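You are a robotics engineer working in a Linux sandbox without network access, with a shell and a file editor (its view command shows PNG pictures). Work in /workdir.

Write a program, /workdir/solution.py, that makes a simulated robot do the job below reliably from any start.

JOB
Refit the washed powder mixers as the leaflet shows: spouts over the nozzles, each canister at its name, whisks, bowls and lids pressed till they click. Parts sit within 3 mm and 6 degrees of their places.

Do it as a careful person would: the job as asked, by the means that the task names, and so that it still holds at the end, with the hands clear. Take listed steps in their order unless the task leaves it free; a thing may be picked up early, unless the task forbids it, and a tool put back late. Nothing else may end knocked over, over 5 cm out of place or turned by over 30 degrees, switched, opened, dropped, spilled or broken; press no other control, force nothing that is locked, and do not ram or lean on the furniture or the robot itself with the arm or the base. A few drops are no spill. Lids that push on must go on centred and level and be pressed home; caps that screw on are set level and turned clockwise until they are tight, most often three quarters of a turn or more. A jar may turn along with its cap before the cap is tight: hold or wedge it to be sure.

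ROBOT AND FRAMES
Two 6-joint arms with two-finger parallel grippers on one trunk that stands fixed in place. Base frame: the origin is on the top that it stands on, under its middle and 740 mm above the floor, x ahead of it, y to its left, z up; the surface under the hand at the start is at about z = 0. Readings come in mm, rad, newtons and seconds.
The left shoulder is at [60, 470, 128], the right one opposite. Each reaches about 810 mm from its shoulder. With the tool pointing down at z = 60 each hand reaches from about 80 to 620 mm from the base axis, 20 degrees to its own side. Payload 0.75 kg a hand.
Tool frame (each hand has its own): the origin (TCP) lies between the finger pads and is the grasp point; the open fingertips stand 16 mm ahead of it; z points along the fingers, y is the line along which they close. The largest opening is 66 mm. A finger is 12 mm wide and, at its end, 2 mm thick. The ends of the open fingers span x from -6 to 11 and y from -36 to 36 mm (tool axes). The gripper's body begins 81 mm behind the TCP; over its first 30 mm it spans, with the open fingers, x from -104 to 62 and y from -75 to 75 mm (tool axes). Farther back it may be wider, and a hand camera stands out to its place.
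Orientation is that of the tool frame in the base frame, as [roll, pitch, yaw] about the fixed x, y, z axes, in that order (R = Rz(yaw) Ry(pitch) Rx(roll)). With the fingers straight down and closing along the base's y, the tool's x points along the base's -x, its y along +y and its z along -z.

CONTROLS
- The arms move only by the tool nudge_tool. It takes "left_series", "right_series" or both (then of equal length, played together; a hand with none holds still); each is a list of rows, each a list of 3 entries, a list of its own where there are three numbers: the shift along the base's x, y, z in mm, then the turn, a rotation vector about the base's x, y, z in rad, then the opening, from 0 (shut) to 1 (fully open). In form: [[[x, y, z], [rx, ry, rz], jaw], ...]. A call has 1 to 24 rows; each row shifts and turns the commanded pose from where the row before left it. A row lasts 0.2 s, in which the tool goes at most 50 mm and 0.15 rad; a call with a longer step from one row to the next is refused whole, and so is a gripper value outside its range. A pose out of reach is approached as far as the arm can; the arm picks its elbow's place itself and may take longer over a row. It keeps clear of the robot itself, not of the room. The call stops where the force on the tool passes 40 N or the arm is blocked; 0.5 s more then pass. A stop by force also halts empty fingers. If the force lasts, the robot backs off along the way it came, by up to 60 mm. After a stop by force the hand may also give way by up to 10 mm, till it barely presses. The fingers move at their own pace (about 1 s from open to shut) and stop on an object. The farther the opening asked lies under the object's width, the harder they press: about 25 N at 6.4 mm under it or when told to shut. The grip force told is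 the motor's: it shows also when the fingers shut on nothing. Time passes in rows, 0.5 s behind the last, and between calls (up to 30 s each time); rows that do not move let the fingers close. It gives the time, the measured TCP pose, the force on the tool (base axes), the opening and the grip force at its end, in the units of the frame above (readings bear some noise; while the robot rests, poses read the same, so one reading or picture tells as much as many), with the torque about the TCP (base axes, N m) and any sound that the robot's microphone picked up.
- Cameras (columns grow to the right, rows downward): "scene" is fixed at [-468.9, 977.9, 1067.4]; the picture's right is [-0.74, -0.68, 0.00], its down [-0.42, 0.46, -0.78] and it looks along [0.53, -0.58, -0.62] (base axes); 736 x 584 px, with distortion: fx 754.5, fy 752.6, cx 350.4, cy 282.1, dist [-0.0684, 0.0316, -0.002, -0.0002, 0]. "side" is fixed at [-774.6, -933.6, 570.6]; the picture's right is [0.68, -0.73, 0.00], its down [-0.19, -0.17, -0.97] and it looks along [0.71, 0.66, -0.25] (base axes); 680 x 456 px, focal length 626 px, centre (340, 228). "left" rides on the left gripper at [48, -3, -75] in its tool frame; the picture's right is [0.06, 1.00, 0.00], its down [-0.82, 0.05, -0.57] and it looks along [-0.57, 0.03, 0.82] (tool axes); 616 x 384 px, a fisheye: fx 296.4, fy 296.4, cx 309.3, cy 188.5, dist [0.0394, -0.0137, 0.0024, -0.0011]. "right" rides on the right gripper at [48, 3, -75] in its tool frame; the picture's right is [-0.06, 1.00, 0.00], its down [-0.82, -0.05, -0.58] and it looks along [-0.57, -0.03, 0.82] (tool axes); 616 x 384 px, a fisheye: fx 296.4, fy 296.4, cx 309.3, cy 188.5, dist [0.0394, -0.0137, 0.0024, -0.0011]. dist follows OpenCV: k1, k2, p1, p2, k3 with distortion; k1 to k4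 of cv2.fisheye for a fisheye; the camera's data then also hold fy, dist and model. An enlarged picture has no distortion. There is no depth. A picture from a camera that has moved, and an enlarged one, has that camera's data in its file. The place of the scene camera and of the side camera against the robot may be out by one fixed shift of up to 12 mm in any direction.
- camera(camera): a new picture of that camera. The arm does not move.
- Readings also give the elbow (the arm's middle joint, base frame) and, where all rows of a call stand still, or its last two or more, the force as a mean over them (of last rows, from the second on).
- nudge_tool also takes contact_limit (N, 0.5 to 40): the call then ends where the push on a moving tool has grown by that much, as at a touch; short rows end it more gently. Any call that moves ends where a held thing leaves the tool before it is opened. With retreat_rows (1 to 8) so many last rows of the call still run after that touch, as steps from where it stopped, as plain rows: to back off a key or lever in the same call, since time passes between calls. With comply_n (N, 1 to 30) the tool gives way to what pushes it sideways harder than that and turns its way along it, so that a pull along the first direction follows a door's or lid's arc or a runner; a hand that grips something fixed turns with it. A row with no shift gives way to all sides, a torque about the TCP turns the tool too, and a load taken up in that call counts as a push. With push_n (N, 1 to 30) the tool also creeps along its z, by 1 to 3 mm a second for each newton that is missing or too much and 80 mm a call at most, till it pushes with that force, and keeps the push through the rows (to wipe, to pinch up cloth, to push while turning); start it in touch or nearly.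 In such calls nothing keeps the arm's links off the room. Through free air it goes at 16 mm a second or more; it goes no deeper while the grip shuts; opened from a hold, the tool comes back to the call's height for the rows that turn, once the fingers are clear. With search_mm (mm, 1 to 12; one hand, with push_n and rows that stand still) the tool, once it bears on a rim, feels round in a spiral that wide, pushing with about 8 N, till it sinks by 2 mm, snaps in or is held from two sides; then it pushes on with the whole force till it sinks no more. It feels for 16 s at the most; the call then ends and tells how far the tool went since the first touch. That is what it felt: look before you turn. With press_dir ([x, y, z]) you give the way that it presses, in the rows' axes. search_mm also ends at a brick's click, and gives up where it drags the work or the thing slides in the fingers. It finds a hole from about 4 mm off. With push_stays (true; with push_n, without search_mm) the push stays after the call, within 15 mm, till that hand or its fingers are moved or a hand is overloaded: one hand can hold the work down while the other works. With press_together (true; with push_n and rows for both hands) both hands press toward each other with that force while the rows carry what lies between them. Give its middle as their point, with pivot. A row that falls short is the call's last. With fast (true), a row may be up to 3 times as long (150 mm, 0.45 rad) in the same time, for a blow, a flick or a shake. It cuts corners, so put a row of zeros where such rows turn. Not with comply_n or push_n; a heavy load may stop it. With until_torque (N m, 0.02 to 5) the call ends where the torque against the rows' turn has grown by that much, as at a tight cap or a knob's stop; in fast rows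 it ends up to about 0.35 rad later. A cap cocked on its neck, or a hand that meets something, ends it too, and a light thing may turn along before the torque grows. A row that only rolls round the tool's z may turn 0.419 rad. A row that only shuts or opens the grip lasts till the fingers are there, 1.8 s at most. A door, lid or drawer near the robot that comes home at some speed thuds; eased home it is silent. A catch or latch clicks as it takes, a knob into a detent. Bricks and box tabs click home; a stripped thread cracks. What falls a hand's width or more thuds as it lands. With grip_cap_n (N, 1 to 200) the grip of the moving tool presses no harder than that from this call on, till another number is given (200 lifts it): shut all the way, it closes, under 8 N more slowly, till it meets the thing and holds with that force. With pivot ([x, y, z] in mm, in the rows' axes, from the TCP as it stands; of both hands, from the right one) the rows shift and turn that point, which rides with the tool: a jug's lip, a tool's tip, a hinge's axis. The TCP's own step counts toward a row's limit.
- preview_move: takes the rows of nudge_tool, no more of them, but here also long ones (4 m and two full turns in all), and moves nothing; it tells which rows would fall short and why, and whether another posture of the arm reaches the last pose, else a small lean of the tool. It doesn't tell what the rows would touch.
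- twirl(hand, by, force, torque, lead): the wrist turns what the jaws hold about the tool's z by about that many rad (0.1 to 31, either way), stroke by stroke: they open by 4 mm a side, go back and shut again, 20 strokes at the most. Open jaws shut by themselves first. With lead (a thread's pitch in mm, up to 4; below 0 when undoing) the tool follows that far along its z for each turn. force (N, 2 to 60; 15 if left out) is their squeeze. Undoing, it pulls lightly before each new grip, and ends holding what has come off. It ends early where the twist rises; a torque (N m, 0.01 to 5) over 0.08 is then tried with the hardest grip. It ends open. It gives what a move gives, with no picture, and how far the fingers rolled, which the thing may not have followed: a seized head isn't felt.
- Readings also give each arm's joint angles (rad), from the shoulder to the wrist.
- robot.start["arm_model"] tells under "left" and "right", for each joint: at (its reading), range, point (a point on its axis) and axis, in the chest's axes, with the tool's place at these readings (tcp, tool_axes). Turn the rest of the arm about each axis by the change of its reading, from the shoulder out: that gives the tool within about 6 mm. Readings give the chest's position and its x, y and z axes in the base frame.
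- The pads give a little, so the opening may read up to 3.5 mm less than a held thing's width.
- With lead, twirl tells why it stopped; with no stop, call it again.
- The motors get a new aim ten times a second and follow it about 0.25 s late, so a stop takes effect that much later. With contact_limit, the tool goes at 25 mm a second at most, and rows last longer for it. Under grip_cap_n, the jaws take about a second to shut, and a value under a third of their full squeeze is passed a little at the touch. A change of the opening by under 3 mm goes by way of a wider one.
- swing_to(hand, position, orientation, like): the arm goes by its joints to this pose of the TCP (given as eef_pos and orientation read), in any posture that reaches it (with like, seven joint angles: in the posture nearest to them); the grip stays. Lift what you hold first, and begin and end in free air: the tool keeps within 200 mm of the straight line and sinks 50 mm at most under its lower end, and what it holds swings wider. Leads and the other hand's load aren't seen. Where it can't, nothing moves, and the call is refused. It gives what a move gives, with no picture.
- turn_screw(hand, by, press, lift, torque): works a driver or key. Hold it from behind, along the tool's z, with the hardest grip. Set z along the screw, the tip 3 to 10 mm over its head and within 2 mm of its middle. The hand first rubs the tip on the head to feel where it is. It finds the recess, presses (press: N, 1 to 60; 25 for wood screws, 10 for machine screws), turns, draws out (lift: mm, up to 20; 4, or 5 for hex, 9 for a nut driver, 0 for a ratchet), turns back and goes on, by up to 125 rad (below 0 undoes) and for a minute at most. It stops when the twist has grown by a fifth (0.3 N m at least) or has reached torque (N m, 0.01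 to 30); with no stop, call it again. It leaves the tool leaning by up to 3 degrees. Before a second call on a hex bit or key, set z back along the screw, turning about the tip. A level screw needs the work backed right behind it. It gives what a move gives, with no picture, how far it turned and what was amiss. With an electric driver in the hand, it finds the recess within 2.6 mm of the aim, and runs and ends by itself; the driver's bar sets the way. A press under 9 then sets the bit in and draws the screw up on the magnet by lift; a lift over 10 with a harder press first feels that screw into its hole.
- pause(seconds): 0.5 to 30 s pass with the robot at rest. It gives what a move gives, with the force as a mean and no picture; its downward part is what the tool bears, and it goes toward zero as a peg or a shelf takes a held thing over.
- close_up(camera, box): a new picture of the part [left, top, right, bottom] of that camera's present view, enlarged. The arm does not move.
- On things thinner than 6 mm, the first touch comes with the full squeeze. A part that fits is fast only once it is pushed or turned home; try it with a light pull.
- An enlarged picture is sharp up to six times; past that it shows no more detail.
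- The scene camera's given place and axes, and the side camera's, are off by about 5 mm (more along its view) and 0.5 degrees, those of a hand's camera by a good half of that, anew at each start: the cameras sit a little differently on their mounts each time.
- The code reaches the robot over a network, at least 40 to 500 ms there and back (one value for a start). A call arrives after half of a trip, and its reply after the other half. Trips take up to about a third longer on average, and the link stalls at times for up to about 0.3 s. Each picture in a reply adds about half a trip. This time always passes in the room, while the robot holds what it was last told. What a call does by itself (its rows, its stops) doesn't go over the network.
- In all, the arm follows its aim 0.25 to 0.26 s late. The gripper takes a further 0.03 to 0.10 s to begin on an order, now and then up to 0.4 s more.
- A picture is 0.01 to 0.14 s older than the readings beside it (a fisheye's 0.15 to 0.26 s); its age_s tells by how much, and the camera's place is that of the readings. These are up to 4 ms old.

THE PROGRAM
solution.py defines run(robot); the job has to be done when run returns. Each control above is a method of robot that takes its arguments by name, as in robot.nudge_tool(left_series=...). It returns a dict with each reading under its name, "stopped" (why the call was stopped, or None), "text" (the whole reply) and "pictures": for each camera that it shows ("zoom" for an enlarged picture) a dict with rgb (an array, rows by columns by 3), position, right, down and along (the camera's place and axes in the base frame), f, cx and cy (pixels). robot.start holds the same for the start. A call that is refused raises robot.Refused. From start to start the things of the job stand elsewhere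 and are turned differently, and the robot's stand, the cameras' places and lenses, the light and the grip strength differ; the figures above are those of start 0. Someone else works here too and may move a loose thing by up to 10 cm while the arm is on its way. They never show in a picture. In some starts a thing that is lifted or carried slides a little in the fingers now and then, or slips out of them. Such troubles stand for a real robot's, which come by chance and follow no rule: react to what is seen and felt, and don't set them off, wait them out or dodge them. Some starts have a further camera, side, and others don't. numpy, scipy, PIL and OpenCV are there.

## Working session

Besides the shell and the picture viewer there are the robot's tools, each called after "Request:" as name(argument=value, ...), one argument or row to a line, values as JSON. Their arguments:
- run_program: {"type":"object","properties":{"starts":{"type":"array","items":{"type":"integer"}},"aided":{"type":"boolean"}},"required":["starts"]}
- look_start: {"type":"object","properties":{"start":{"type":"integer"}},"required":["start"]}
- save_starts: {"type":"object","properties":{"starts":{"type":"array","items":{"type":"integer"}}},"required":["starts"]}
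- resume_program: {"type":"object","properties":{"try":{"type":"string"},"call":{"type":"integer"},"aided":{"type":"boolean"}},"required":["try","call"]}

Start 0 reads:
time: 0.0
left_eef_pos: [274.9, 91.3, 292.8]
left_orientation: [3.124, -0.01, 3.138]
left_contact_force: [0.3, 0.4, 0.3]
left_moment: [-0.02, -0.04, -0.01]
left_finger_gap: 66.1
left_grip_force: 0.0
left_joint angles: [1.054, 0.346, 0.0, 0.878, 0.002, 1.939, 1.049]
left_elbow: [138.1, 332.9, 389.9]
right_eef_pos: [306.8, -176.3, 293.2]
right_orientation: [-3.126, -0.014, -3.137]
right_contact_force: [0.2, 0.0, -0.4]
right_moment: [0.0, -0.01, 0.01]
right_finger_gap: 66.1
right_grip_force: 0.1
right_joint angles: [0.871, 0.126, 0.0, 1.192, 0.002, 1.843, 0.866]
right_elbow: [123.1, -396.0, 418.2]
chest position: [0.1, -0.0, 128.0]
chest axes: [[1.0, 0.0004, 0.0], [-0.0004, 1.0, 0.0], [0.0, 0.0, 1.0]]
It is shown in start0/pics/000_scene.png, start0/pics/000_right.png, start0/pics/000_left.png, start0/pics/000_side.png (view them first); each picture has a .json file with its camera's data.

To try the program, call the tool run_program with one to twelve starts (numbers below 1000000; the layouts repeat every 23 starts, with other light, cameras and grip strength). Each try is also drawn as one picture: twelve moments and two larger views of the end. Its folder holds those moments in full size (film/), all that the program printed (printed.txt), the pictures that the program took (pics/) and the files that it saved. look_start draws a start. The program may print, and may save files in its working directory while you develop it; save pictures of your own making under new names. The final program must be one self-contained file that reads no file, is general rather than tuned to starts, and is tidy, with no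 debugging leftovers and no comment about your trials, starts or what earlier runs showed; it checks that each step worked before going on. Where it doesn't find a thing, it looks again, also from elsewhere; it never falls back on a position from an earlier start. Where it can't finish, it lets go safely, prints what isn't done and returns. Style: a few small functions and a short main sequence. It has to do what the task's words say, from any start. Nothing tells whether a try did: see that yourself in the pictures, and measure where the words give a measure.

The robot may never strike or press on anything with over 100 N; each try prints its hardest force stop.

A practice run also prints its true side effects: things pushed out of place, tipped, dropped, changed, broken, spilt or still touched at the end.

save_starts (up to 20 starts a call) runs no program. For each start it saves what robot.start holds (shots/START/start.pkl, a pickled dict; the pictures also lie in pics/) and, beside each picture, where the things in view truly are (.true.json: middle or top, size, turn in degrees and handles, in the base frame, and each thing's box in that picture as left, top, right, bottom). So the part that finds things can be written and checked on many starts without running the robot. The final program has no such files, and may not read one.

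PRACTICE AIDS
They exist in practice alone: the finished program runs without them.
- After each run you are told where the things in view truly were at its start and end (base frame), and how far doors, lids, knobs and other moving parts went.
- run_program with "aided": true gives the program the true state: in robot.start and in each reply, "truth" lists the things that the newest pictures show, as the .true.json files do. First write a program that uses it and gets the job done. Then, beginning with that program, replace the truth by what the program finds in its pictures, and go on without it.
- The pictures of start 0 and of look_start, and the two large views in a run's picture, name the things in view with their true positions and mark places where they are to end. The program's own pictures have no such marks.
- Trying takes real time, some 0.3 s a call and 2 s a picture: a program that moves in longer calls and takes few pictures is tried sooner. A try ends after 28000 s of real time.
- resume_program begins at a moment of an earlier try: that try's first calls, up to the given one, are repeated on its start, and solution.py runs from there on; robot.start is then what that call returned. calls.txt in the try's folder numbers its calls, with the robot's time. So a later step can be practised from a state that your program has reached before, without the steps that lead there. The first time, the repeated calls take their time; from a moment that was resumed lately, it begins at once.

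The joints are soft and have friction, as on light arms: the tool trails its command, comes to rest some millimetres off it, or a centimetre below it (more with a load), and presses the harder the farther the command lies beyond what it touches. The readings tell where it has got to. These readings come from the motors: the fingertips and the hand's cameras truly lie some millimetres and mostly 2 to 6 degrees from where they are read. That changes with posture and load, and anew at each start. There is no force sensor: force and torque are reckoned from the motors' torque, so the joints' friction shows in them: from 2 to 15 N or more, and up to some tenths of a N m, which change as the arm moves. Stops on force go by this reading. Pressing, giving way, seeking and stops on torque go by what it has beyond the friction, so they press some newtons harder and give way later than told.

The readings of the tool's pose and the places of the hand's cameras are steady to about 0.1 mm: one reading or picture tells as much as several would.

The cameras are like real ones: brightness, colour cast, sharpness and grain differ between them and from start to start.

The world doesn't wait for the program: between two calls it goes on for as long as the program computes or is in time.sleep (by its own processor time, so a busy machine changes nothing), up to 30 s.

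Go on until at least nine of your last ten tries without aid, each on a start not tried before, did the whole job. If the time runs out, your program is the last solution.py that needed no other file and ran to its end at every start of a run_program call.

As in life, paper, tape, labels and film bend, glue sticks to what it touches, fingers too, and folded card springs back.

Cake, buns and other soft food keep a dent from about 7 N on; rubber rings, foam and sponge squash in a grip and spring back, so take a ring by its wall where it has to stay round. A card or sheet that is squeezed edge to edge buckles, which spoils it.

```bash
cd /workdir; ls -laR . | head -50; cat start0/pics/*.json; nproc; free -g; python3 -c "import cv2, numpy, scipy; print(cv2.__version__, numpy.__version__, scipy.__version__)"; pip list 2>/dev/null
```

```text
.:
total 16
drwxr-xr-x  4 agent agent 4096 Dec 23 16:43 .
drwxr-xr-x 22 root  root  4096 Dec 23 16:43 ..
drwxr-xr-x  2 agent agent 4096 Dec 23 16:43 pics
drwxr-xr-x  3 agent agent 4096 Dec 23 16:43 start0

./pics:
total 8
drwxr-xr-x 2 agent agent 4096 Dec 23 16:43 .
drwxr-xr-x 4 agent agent 4096 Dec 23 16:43 ..

./start0:
total 12
drwxr-xr-x 3 agent agent 4096 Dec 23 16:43 .
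drwxr-xr-x 4 agent agent 4096 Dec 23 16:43 ..
drwxr-xr-x 2 agent agent 4096 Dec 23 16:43 pics

./start0/pics:
total 1740
drwxr-xr-x 2 agent agent   4096 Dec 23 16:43 .
drwxr-xr-x 3 agent agent   4096 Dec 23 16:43 ..
-rw-r--r-- 1 agent agent    269 Jan  1  1970 000_left.json
-rw-r--r-- 1 agent agent 312352 Jan  1  1970 000_left.png
-rw-r--r-- 1 agent agent    274 Jan  1  1970 000_right.json
-rw-r--r-- 1 agent agent 277670 Jan  1  1970 000_right.png
-rw-r--r-- 1 agent agent    276 Jan  1  1970 000_scene.json
-rw-r--r-- 1 agent agent 676035 Jan  1  1970 000_scene.png
-rw-r--r-- 1 agent agent    197 Jan  1  1970 000_side.json
-rw-r--r-- 1 agent agent 482783 Jan  1  1970 000_side.png
{"position": [228.3, 87.5, 367.6], "right": [-0.0556, 0.9983, 0.016], "down": [0.8229, 0.0367, 0.567], "along": [0.5655, 0.0446, -0.8236], "f": 296.4, "cx": 309.3, "cy": 188.5, "fy": 296.4, "dist": [0.0394, -0.0137, 0.0024, -0.0011], "model": "fisheye", "age_s": 0.186}{"position": [259.9, -172.9, 369.1], "right": [0.0539, 0.9984, -0.0172], "down": [0.825, -0.0348, 0.5641], "along": [0.5626, -0.0445, -0.8256], "f": 296.4, "cx": 309.3, "cy": 188.5, "fy": 296.4, "dist": [0.0394, -0.0137, 0.0024, -0.0011], "model": "fisheye", "age_s": 0.223}{"position": [-468.9, 977.9, 1067.4], "right": [-0.7374, -0.6754, 0.0], "down": [-0.4206, 0.4591, -0.7825], "along": [0.5286, -0.577, -0.6226], "f": 754.5, "cx": 350.4, "cy": 282.1, "fy": 752.6, "dist": [-0.0684, 0.0316, -0.002, -0.0002, 0], "model": "radial", "age_s": 0.025}{"position": [-774.6, -933.6, 570.6], "right": [0.6816, -0.7318, 0.0], "down": [-0.1861, -0.1733, -0.9671], "along": [0.7077, 0.6592, -0.2543], "f": 626.4, "cx": 340.0, "cy": 228.0, "age_s": 0.022}2
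               total        used        free      shared  buff/cache   available
Mem:               3           0           3           0           0           3
Swap:              0           0           0
4.12.0 2.3.5 1.16.1
```

View /workdir/start0/pics/000_scene.png

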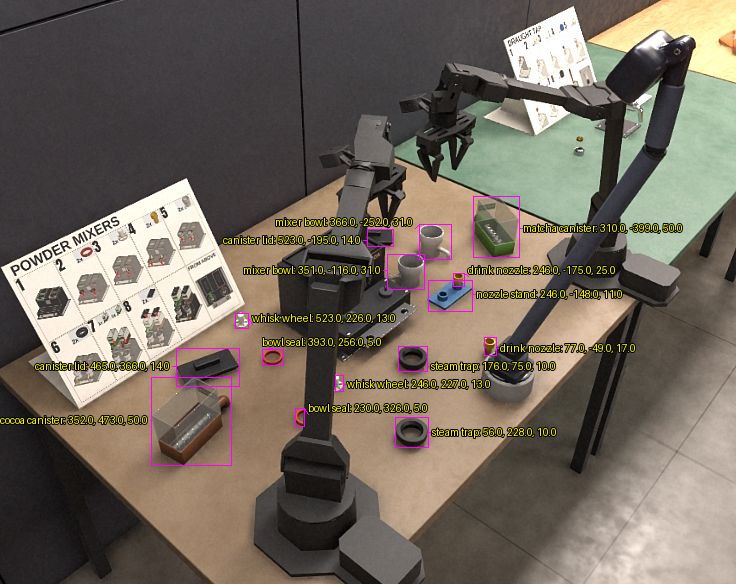

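View /workdir/start0/pics/000_right.png

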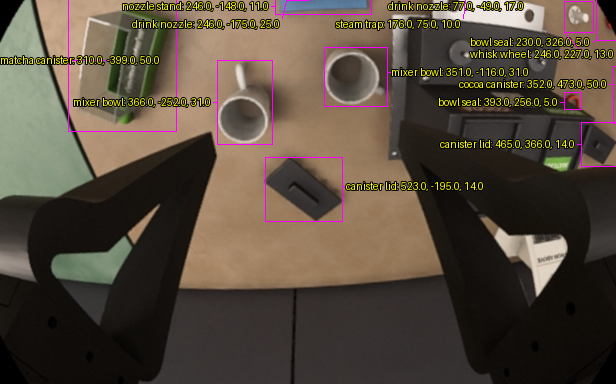

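View /workdir/start0/pics/000_left.png

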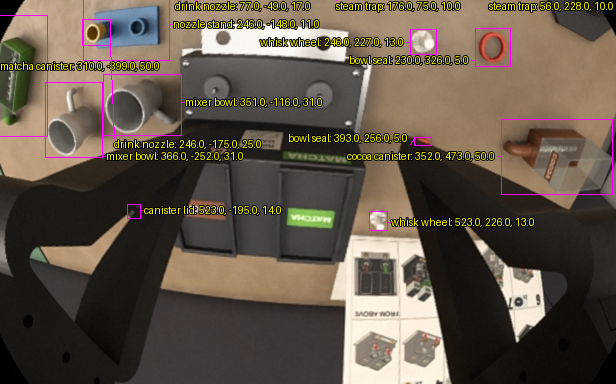

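View /workdir/start0/pics/000_side.png

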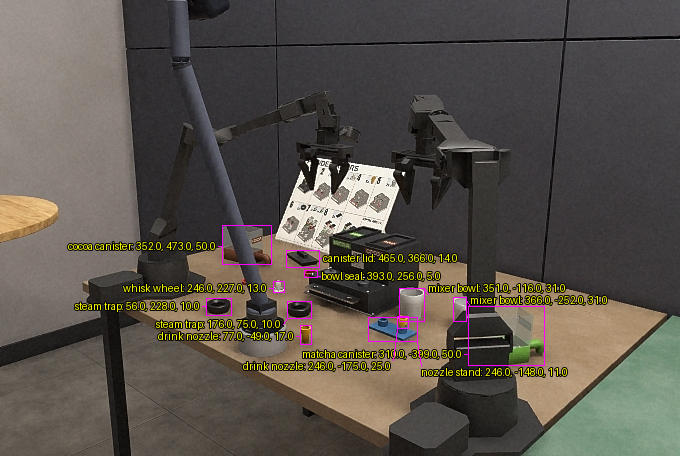

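Request:
save_starts(
  starts=[0,1,2,3,4,5,6,7,8,9,10,11,12,13,14,15,16,17,18,19],
)

```text
shots/0: start.pkl, pics/000_scene.true.json, pics/000_right.true.json, pics/000_left.true.json, pics/000_side.true.json
shots/1: start.pkl, pics/000_scene.true.json, pics/000_right.true.json, pics/000_left.true.json, pics/000_side.true.json
shots/2: start.pkl, pics/000_scene.true.json, pics/000_right.true.json, pics/000_left.true.json, pics/000_side.true.json
shots/3: start.pkl, pics/000_scene.true.json, pics/000_right.true.json, pics/000_left.true.json, pics/000_side.true.json
shots/4: start.pkl, pics/000_scene.true.json, pics/000_right.true.json, pics/000_left.true.json, pics/000_side.true.json
shots/5: start.pkl, pics/000_scene.true.json, pics/000_right.true.json, pics/000_left.true.json, pics/000_side.true.json
shots/6: start.pkl, pics/000_scene.true.json, pics/000_right.true.json, pics/000_left.true.json, pics/000_side.true.json
shots/7: start.pkl, pics/000_scene.true.json, pics/000_right.true.json, pics/000_left.true.json, pics/000_side.true.json
shots/8: start.pkl, pics/000_scene.true.json, pics/000_right.true.json, pics/000_left.true.json, pics/000_side.true.json
shots/9: start.pkl, pics/000_scene.true.json, pics/000_right.true.json, pics/000_left.true.json, pics/000_side.true.json
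shots/10: start.pkl, pics/000_scene.true.json, pics/000_right.true.json, pics/000_left.true.json, pics/000_side.true.json
shots/11: start.pkl, pics/000_scene.true.json, pics/000_right.true.json, pics/000_left.true.json, pics/000_side.true.json
shots/12: start.pkl, pics/000_scene.true.json, pics/000_right.true.json, pics/000_left.true.json, pics/000_side.true.json
shots/13: start.pkl, pics/000_scene.true.json, pics/000_right.true.json, pics/000_left.true.json, pics/000_side.true.json
shots/14: start.pkl, pics/000_scene.true.json, pics/000_right.true.json, pics/000_left.true.json, pics/000_side.true.json
shots/15: start.pkl, pics/000_scene.true.json, pics/000_right.true.json, pics/000_left.true.json, pics/000_side.true.json
shots/16: start.pkl, pics/000_scene.true.json, pics/000_right.true.json, pics/000_left.true.json, pics/000_side.true.json
shots/17: start.pkl, pics/000_scene.true.json, pics/000_right.true.json, pics/000_left.true.json, pics/000_side.true.json
shots/18: start.pkl, pics/000_scene.true.json, pics/000_right.true.json, pics/000_left.true.json, pics/000_side.true.json
shots/19: start.pkl, pics/000_scene.true.json, pics/000_right.true.json, pics/000_left.true.json, pics/000_side.true.json
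```

```bash
cd /workdir; ls -R shots | head -40
```

```text
shots:
0
1
10
11
12
13
14
15
16
17
18
19
2
3
4
5
6
7
8
9

shots/0:
pics
start.pkl

shots/0/pics:
000_left.json
000_left.png
000_left.true.json
000_right.json
000_right.png
000_right.true.json
000_scene.json
000_scene.png
000_scene.true.json
000_side.json
000_side.png
000_side.true.json
```

Request:
save_starts(
  starts=[20,21,22],
)

```text
shots/20: start.pkl, pics/000_scene.true.json, pics/000_right.true.json, pics/000_left.true.json, pics/000_side.true.json
shots/21: start.pkl, pics/000_scene.true.json, pics/000_right.true.json, pics/000_left.true.json, pics/000_side.true.json
shots/22: start.pkl, pics/000_scene.true.json, pics/000_right.true.json, pics/000_left.true.json, pics/000_side.true.json
```

```bash
cd /workdir; cat shots/0/pics/000_scene.true.json; echo; python3 -c "
import pickle
s=pickle.load(open('shots/0/start.pkl','rb'))
for k,v in s.items():
    if k=='pictures':
        for c,p in v.items(): print(c,{a:(b if a!='rgb' else b.shape) for a,b in p.items()})
    else: print(k,repr(v))
"
```

```text
{"time_s": 0.0, "things": [{"name": "bowl seal", "centre": [393.0, 256.0, 5.0], "size": [40.0, 40.0, 9.0], "yaw": -44.0, "tilt": 0, "foot_top_z": [0.0, 9.0], "box": [262, 349, 283, 365]}, {"name": "drink nozzle", "centre": [77.0, -49.0, 17.0], "size": [23.0, 22.0, 34.0], "yaw": -94.0, "tilt": 0, "foot_top_z": [0.0, 34.0], "box": [484, 337, 496, 355]}, {"name": "steam trap", "centre": [176.0, 75.0, 10.0], "size": [58.0, 58.0, 20.0], "yaw": 144.0, "tilt": 0, "foot_top_z": [0.0, 20.0], "box": [398, 346, 427, 371]}, {"name": "matcha canister", "centre": [310.0, -399.0, 50.0], "size": [56.0, 162.0, 100.0], "yaw": 59.0, "tilt": 0, "foot_top_z": [0.0, 100.0], "box": [473, 196, 519, 257]}, {"name": "bowl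 seal", "centre": [230.0, 326.0, 5.0], "size": [40.0, 40.0, 9.0], "yaw": -166.0, "tilt": 0, "foot_top_z": [0.0, 9.0], "box": [295, 408, 304, 426]}, {"name": "drink nozzle", "centre": [246.0, -175.0, 25.0], "size": [23.0, 22.0, 34.0], "yaw": -91.0, "tilt": 0, "foot_top_z": [8.0, 42.0], "box": [453, 273, 464, 286]}, {"name": "steam trap", "centre": [56.0, 228.0, 10.0], "size": [58.0, 58.0, 20.0], "yaw": 138.0, "tilt": 0, "foot_top_z": [0.0, 20.0], "box": [395, 417, 428, 447]}, {"name": "cocoa canister", "centre": [352.0, 473.0, 50.0], "size": [56.0, 162.0, 100.0], "yaw": 10.0, "tilt": 0, "foot_top_z": [0.0, 100.0], "box": [151, 377, 231, 465]}, {"name": "whisk wheel", "centre": [246.0, 227.0, 13.0], "size": [28.0, 28.0, 26.0], "yaw": 52.0, "tilt": 0, "foot_top_z": [0.0, 26.0], "box": [335, 375, 343, 391]}, {"name": "mixer bowl", "centre": [351.0, -116.0, 31.0], "size": [58.0, 86.0, 62.0], "yaw": 145.0, "tilt": 0, "foot_top_z": [0.0, 62.0], "box": [387, 254, 424, 289]}, {"name": "canister lid", "centre": [523.0, -195.0, 14.0], "size": [57.0, 111.0, 28.0], "yaw": 130.0, "tilt": 0, "foot_top_z": [0.0, 28.0], "box": [367, 229, 393, 246]}, {"name": "whisk wheel", "centre": [523.0, 226.0, 13.0], "size": [28.0, 28.0, 26.0], "yaw": 165.0, "tilt": 0, "foot_top_z": [0.0, 26.0], "box": [235, 313, 248, 328]}, {"name": "mixer bowl", "centre": [366.0, -252.0, 31.0], "size": [58.0, 86.0, 62.0], "yaw": -87.0, "tilt": 0, "foot_top_z": [0.0, 62.0], "box": [419, 224, 451, 259]}, {"name": "canister lid", "centre": [465.0, 366.0, 14.0], "size": [57.0, 111.0, 28.0], "yaw": -19.0, "tilt": 0, "foot_top_z": [0.0, 28.0], "box": [176, 348, 239, 386]}, {"name": "nozzle stand", "centre": [246.0, -148.0, 11.0], "size": [100.0, 50.0, 22.0], "yaw": -91.0, "tilt": 0, "foot_top_z": [0.0, 22.0], "box": [428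, 280, 472, 311]}]}
stopped None
text 'time: 0.0\nleft_eef_pos: [274.9, 91.3, 292.8]\nleft_orientation: [3.124, -0.01, 3.138]\nleft_contact_force: [0.3, 0.4, 0.3]\nleft_moment: [-0.02, -0.04, -0.01]\nleft_finger_gap: 66.1\nleft_grip_force: 0.0\nleft_joint angles: [1.054, 0.346, 0.0, 0.878, 0.002, 1.939, 1.049]\nleft_elbow: [138.1, 332.9, 389.9]\nright_eef_pos: [306.8, -176.3, 293.2]\nright_orientation: [-3.126, -0.014, -3.137]\nright_contact_force: [0.2, 0.0, -0.4]\nright_moment: [0.0, -0.01, 0.01]\nright_finger_gap: 66.1\nright_grip_force: 0.1\nright_joint angles: [0.871, 0.126, 0.0, 1.192, 0.002, 1.843, 0.866]\nright_elbow: [123.1, -396.0, 418.2]\nchest position: [0.1, -0.0, 128.0]\nchest axes: [[1.0, 0.0004, 0.0], [-0.0004, 1.0, 0.0], [0.0, 0.0, 1.0]]'
time 0.0
left_eef_pos [274.9, 91.3, 292.8]
left_orientation [3.124, -0.01, 3.138]
left_contact_force [0.3, 0.4, 0.3]
left_moment [-0.02, -0.04, -0.01]
left_finger_gap 66.1
left_grip_force 0.0
left_joint angles [1.054, 0.346, 0.0, 0.878, 0.002, 1.939, 1.049]
left_elbow [138.1, 332.9, 389.9]
right_eef_pos [306.8, -176.3, 293.2]
right_orientation [-3.126, -0.014, -3.137]
right_contact_force [0.2, 0.0, -0.4]
right_moment [0.0, -0.01, 0.01]
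right_finger_gap 66.1
right_grip_force 0.1
right_joint angles [0.871, 0.126, 0.0, 1.192, 0.002, 1.843, 0.866]
right_elbow [123.1, -396.0, 418.2]
chest position [0.1, -0.0, 128.0]
chest axes [[1.0, 0.0004, 0.0], [-0.0004, 1.0, 0.0], [0.0, 0.0, 1.0]]
scene {'position': array([-468.9,  977.9, 1067.4]), 'right': array([-0.7374, -0.6754,  0.    ]), 'down': array([-0.4206,  0.4591, -0.7825]), 'along': array([ 0.5286, -0.577 , -0.6226]), 'f': 754.5, 'cx': 350.4, 'cy': 282.1, 'fy': 752.6, 'dist': array([-0.0684,  0.0316, -0.002 , -0.0002,  0.    ]), 'model': 'radial', 'age_s': 0.025, 'rgb': (584, 736, 3)}
right {'position': array([ 259.9, -172.9,  369.1]), 'right': array([ 0.0539,  0.9984, -0.0172]), 'down': array([ 0.825 , -0.0348,  0.5641]), 'along': array([ 0.5626, -0.0445, -0.8256]), 'f': 296.4, 'cx': 309.3, 'cy': 188.5, 'fy': 296.4, 'dist': array([ 0.0394, -0.0137,  0.0024, -0.0011]), 'model': 'fisheye', 'age_s': 0.223, 'rgb': (384, 616, 3)}
left {'position': array([228.3,  87.5, 367.6]), 'right': array([-0.0556,  0.9983,  0.016 ]), 'down': array([0.8229, 0.0367, 0.567 ]), 'along': array([ 0.5655,  0.0446, -0.8236]), 'f': 296.4, 'cx': 309.3, 'cy': 188.5, 'fy': 296.4, 'dist': array([ 0.0394, -0.0137,  0.0024, -0.0011]), 'model': 'fisheye', 'age_s': 0.186, 'rgb': (384, 616, 3)}
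side {'position': array([-774.6, -933.6,  570.6]), 'right': array([ 0.6816, -0.7318,  0.    ]), 'down': array([-0.1861, -0.1733, -0.9671]), 'along': array([ 0.7077,  0.6592, -0.2543]), 'f': 626.4, 'cx': 340.0, 'cy': 228.0, 'age_s': 0.022, 'rgb': (456, 680, 3)}
arm_model {'left': {'at': [1.05435, 0.34558, 0.0, 0.87738, 0.00157, 1.93924, 1.04964], 'range': [[-3.05433, 3.05433], [-1.81514, 1.22173], [0.0, 0.0], [0.03491, 3.10669], [-3.05433, 3.05433], [-1.8326, 2.19911], [-3.05433, 3.05433]], 'point': [[60.0, 470.0, -48.0], [60.0, 470.0, 0.0], [60.0, 470.0, 0.0], [137.8, 332.9, 262.1], [230.7, 169.4, 330.3], [277.1, 87.7, 364.4], [275.9, 89.5, 259.7]], 'axis': [[0.0, 0.0, -1.0], [0.8696, 0.4938, 0.0], [0.0, 0.0, 0.0], [0.8696, 0.4938, 0.0], [-0.4642, 0.8175, -0.341], [0.8698, 0.4933, -0.0014], [0.0113, -0.0171, 0.9998]], 'slides': [False, False, False, False, False, False, False], 'tcp': [274.9, 91.1, 164.7], 'tool_axes': [[-0.9999, 0.0044, 0.0106], [0.0046, 0.9998, 0.017], [-0.0105, 0.0171, -0.9998]]}, 'right': {'at': [0.87162, 0.12636, 0.0, 1.19241, 0.00157, 1.84359, 0.86551], 'range': [[-3.05433, 3.05433], [-1.81514, 1.22173], [0.0, 0.0], [0.03491, 3.10669], [-3.05433, 3.05433], [-1.8326, 2.19911], [-3.05433, 3.05433]], 'point': [[60.0, -470.0, -48.0], [60.0, -470.0, 0.0], [60.0, -470.0, 0.0], [122.4, -395.9, 290.1], [247.0, -247.6, 340.0], [309.3, -173.5, 365.0], [307.8, -175.1, 260.2]], 'axis': [[0.0, 0.0, 1.0], [-0.7653, 0.6436, 0.0], [0.0, 0.0, 0.0], [-0.7653, 0.6436, 0.0], [0.6233, 0.7411, 0.2494], [-0.7656, 0.6434, 0.0015], [-0.0145, -0.0149, -0.9998]], 'slides': [False, False, False, False, False, False, False], 'tcp': [306.5, -176.5, 165.3], 'tool_axes': [[-0.9999, -0.0054, 0.0138], [-0.0057, 0.9999, -0.0149], [-0.0137, -0.0149, -0.9998]]}}
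```

```bash
cd /workdir; cat > solution.py <<'E'
import pickle
def run(robot):
    print(robot.start.get('truth'))
    r=robot.close_up(camera='scene',box=[0,170,260,420])
    print(r['text'])
    r=robot.close_up(camera='scene',box=[0,220,130,350])
    r=robot.close_up(camera='scene',box=[100,175,230,305])
    r=robot.close_up(camera='scene',box=[30,290,160,420])
    r=robot.close_up(camera='scene',box=[130,240,260,370])
    r=robot.close_up(camera='side',box=[270,150,420,260])
    r=robot.close_up(camera='side',box=[290,210,440,340])
    r=robot.close_up(camera='left',box=[160,10,380,280])
    print({k:v for k,v in r['pictures']['zoom'].items() if k!='rgb'}, r['pictures']['zoom']['rgb'].shape)
E
python3 - <<'E'
import cv2,numpy as np,os
for g in range(4):
    ims=[]
    for s in range(g*6,g*6+6):
        p=f'shots/{s}/pics/000_scene.png'
        im=cv2.imread(p) if os.path.exists(p) else np.zeros((584,736,3),np.uint8)
        im=cv2.resize(im,(660,524))
        cv2.putText(im,str(s),(10,30),0,1,(0,255,255),2)
        ims.append(im)
    cv2.imwrite(f'pics/sheet{g}.png',np.vstack([np.hstack(ims[:3]),np.hstack(ims[3:])]))
E
```

```text
(no output)
```

Request:
run_program(
  starts=[0],
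  aided=true,
)

```text
start 0: the program ran to its end; ended at 4 s after 8 calls; force stops 0; side effects: none; picture: runs/003_start0/film.png
truly, at the start (base frame, mm): bowl seal middle [393.0, 256.0, 5.0], turned -44.0 degrees; drink nozzle middle [77.0, -49.0, 17.0], turned -94.0 degrees; steam trap middle [176.0, 75.0, 10.0], turned 144.0 degrees; matcha canister middle [310.0, -399.0, 50.0], turned 59.0 degrees; bowl seal middle [230.0, 326.0, 5.0], turned -166.0 degrees; drink nozzle middle [246.0, -175.0, 25.0], turned -91.0 degrees; steam trap middle [56.0, 228.0, 10.0], turned 138.0 degrees; cocoa canister middle [352.0, 473.0, 50.0], turned 10.0 degrees; whisk wheel middle [246.0, 227.0, 13.0], turned 52.0 degrees; mixer bowl middle [351.0, -116.0, 31.0], turned 145.0 degrees; canister lid middle [523.0, -195.0, 14.0], turned 130.0 degrees; whisk wheel middle [523.0, 226.0, 13.0], turned 165.0 degrees; mixer bowl middle [366.0, -252.0, 31.0], turned -87.0 degrees; canister lid middle [465.0, 366.0, 14.0], turned -19.0 degrees; nozzle stand middle [246.0, -148.0, 11.0], turned -91.0 degrees
truly, at the end (base frame, mm): bowl seal middle [393.0, 256.0, 5.0], turned -44.0 degrees; drink nozzle middle [77.0, -49.0, 17.0], turned -94.0 degrees; steam trap middle [176.0, 75.0, 10.0], turned 144.0 degrees; matcha canister middle [310.0, -399.0, 50.0], turned 59.0 degrees; bowl seal middle [230.0, 326.0, 5.0], turned -166.0 degrees; drink nozzle middle [246.0, -175.0, 25.0], turned -91.0 degrees; steam trap middle [56.0, 228.0, 10.0], turned 138.0 degrees; cocoa canister middle [352.0, 473.0, 50.0], turned 10.0 degrees; whisk wheel middle [246.0, 227.0, 13.0], turned 52.0 degrees; mixer bowl middle [351.0, -116.0, 31.0], turned 145.0 degrees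; canister lid middle [523.0, -195.0, 14.0], turned 130.0 degrees; whisk wheel middle [523.0, 226.0, 13.0], turned 165.0 degrees; mixer bowl middle [366.0, -252.0, 31.0], turned -87.0 degrees; canister lid middle [465.0, 366.0, 14.0], turned -19.0 degrees; nozzle stand middle [246.0, -148.0, 11.0], turned -91.0 degrees
[{'name': 'bowl seal', 'centre': [393.0, 256.0, 5.0], 'size': [40.0, 40.0, 9.0], 'yaw': -44.0, 'tilt': 0, 'foot_top_z': [0.0, 9.0]}, {'name': 'drink nozzle', 'centre': [77.0, -49.0, 17.0], 'size': [23.0, 22.0, 34.0], 'yaw': -94.0, 'tilt': 0, 'foot_top_z': [0.0, 34.0]}, {'name': 'steam trap', 'centre': [176.0, 75.0, 10.0], 'size': [58.0, 58.0, 20.0], 'yaw': 144.0, 'tilt': 0, 'foot_top_z': [0.0, 20.0]}, {'name': 'matcha canister', 'centre': [310.0, -399.0, 50.0], 'size': [56.0, 162.0, 100.0], 'yaw': 59.0, 'tilt': 0, 'foot_top_z': [0.0, 100.0]}, {'name': 'bowl seal', 'centre': [230.0, 326.0, 5.0], 'size': [40.0, 40.0, 9.0], 'yaw': -166.0, 'tilt': 0, 'foot_top_z': [0.0, 9.0]}, {'name': 'drink nozzle', 'centre': [246.0, -175.0, 25.0], 'size': [23.0, 22.0, 34.0], 'yaw': -91.0, 'tilt': 0, 'foot_top_z': [8.0, 42.0]}, {'name': 'steam trap', 'centre': [56.0, 228.0, 10.0], 'size': [58.0, 58.0, 20.0], 'yaw': 138.0, 'tilt': 0, 'foot_top_z': [0.0, 20.0]}, {'name': 'cocoa canister', 'centre': [352.0, 473.0, 50.0], 'size': [56.0, 162.0, 100.0], 'yaw': 10.0, 'tilt': 0, 'foot_top_z': [0.0, 100.0]}, {'name': 'whisk wheel', 'centre': [246.0, 227.0, 13.0], 'size': [28.0, 28.0, 26.0], 'yaw': 52.0, 'tilt': 0, 'foot_top_z': [0.0, 26.0]}, {'name': 'mixer bowl', 'centre': [351.0, -116.0, 31.0], 'size': [58.0, 86.0, 62.0], 'yaw': 145.0, 'tilt': 0, 'foot_top_z': [0.0, 62.0]}, {'name': 'canister lid', 'centre': [523.0, -195.0, 14.0], 'size': [57.0, 111.0, 28.0], 'yaw': 130.0, 'tilt':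 0, 'foot_top_z': [0.0, 28.0]}, {'name': 'whisk wheel', 'centre': [523.0, 226.0, 13.0], 'size': [28.0, 28.0, 26.0], 'yaw': 165.0, 'tilt': 0, 'foot_top_z': [0.0, 26.0]}, {'name': 'mixer bowl', 'centre': [366.0, -252.0, 31.0], 'size': [58.0, 86.0, 62.0], 'yaw': -87.0, 'tilt': 0, 'foot_top_z': [0.0, 62.0]}, {'name': 'canister lid', 'centre': [465.0, 366.0, 14.0], 'size': [57.0, 111.0, 28.0], 'yaw': -19.0, 'tilt': 0, 'foot_top_z': [0.0, 28.0]}, {'name': 'nozzle stand', 'centre': [246.0, -148.0, 11.0], 'size': [100.0, 50.0, 22.0], 'yaw': -91.0, 'tilt': 0, 'foot_top_z': [0.0, 22.0]}]
2.29 times; it has an f, cx and cy of its own
{'position': array([228.3,  87.2, 367.8]), 'right': array([-0.0544,  0.9984,  0.0125]), 'down': array([0.8229, 0.0378, 0.5671]), 'along': array([ 0.5657,  0.0411, -0.8236]), 'f': 565.3, 'cx': 406.6, 'cy': 420.6, 'age_s': 0.193} (616, 616, 3)
```

```bash
cd /workdir; ls -R runs; cat runs/003_start0/calls.txt
```

```text
runs:
003_start0

runs/003_start0:
calls.txt
film
film.png
pics
printed.txt
solution.py

runs/003_start0/film:
00_0s.png
01_0s.png
02_0s.png
03_0s.png
04_0s.png
05_0s.png
06_4s.png
07_4s.png
08_4s.png
09_4s.png
10_4s.png
11_4s.png

runs/003_start0/pics:
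000_left.json
000_left.png
000_right.json
000_right.png
000_scene.json
000_scene.png
000_side.json
000_side.png
001_zoom.json
001_zoom.png
002_zoom.json
002_zoom.png
003_zoom.json
003_zoom.png
004_zoom.json
004_zoom.png
005_zoom.json
005_zoom.png
006_zoom.json
006_zoom.png
007_zoom.json
007_zoom.png
008_zoom.json
008_zoom.png
1 0.2 s close_up
2 0.7 s close_up
3 1.2 s close_up
4 1.8 s close_up
5 2.3 s close_up
6 2.8 s close_up
7 3.3 s close_up
8 3.8 s close_up
```

View /workdir/pics/sheet0.png

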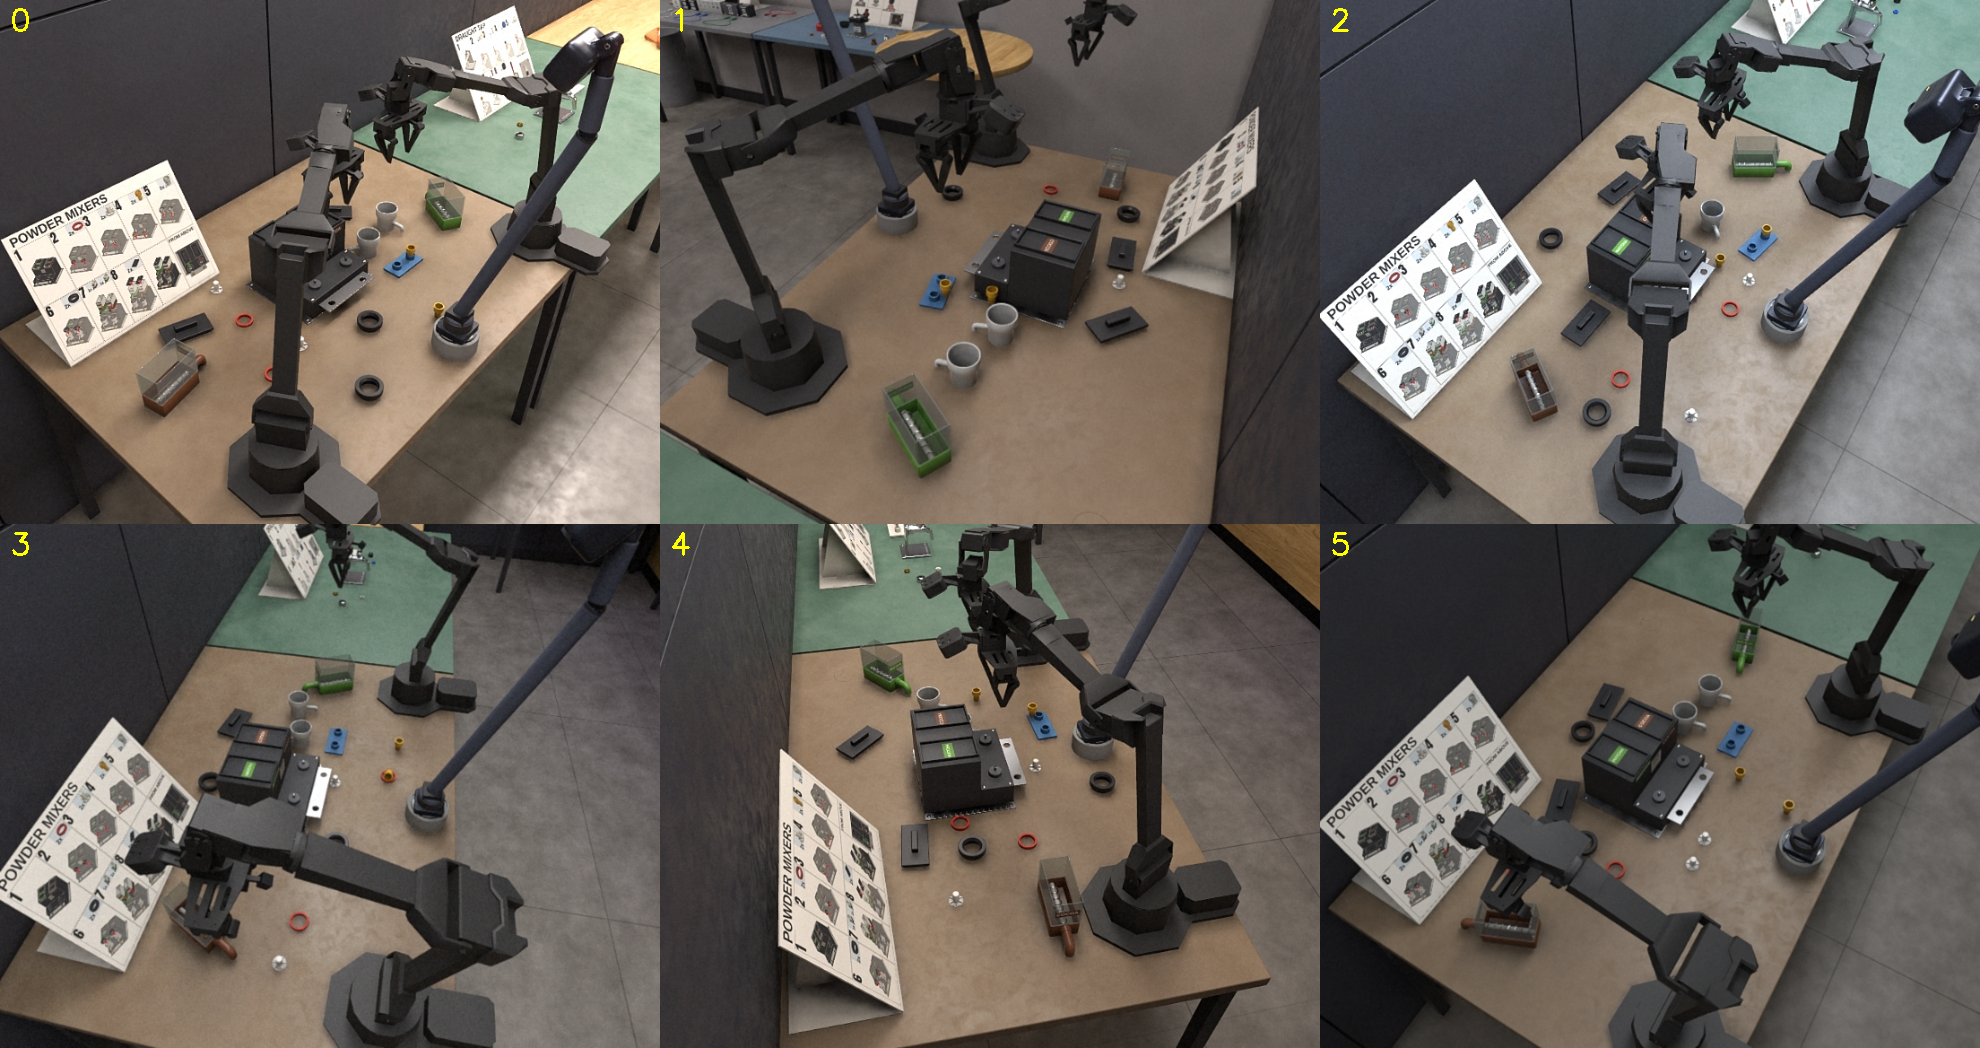

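View /workdir/runs/003_start0/pics/001_zoom.png

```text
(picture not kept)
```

View /workdir/runs/003_start0/pics/005_zoom.png

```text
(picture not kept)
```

View /workdir/runs/003_start0/pics/007_zoom.png

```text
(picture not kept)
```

View /workdir/runs/003_start0/pics/008_zoom.png

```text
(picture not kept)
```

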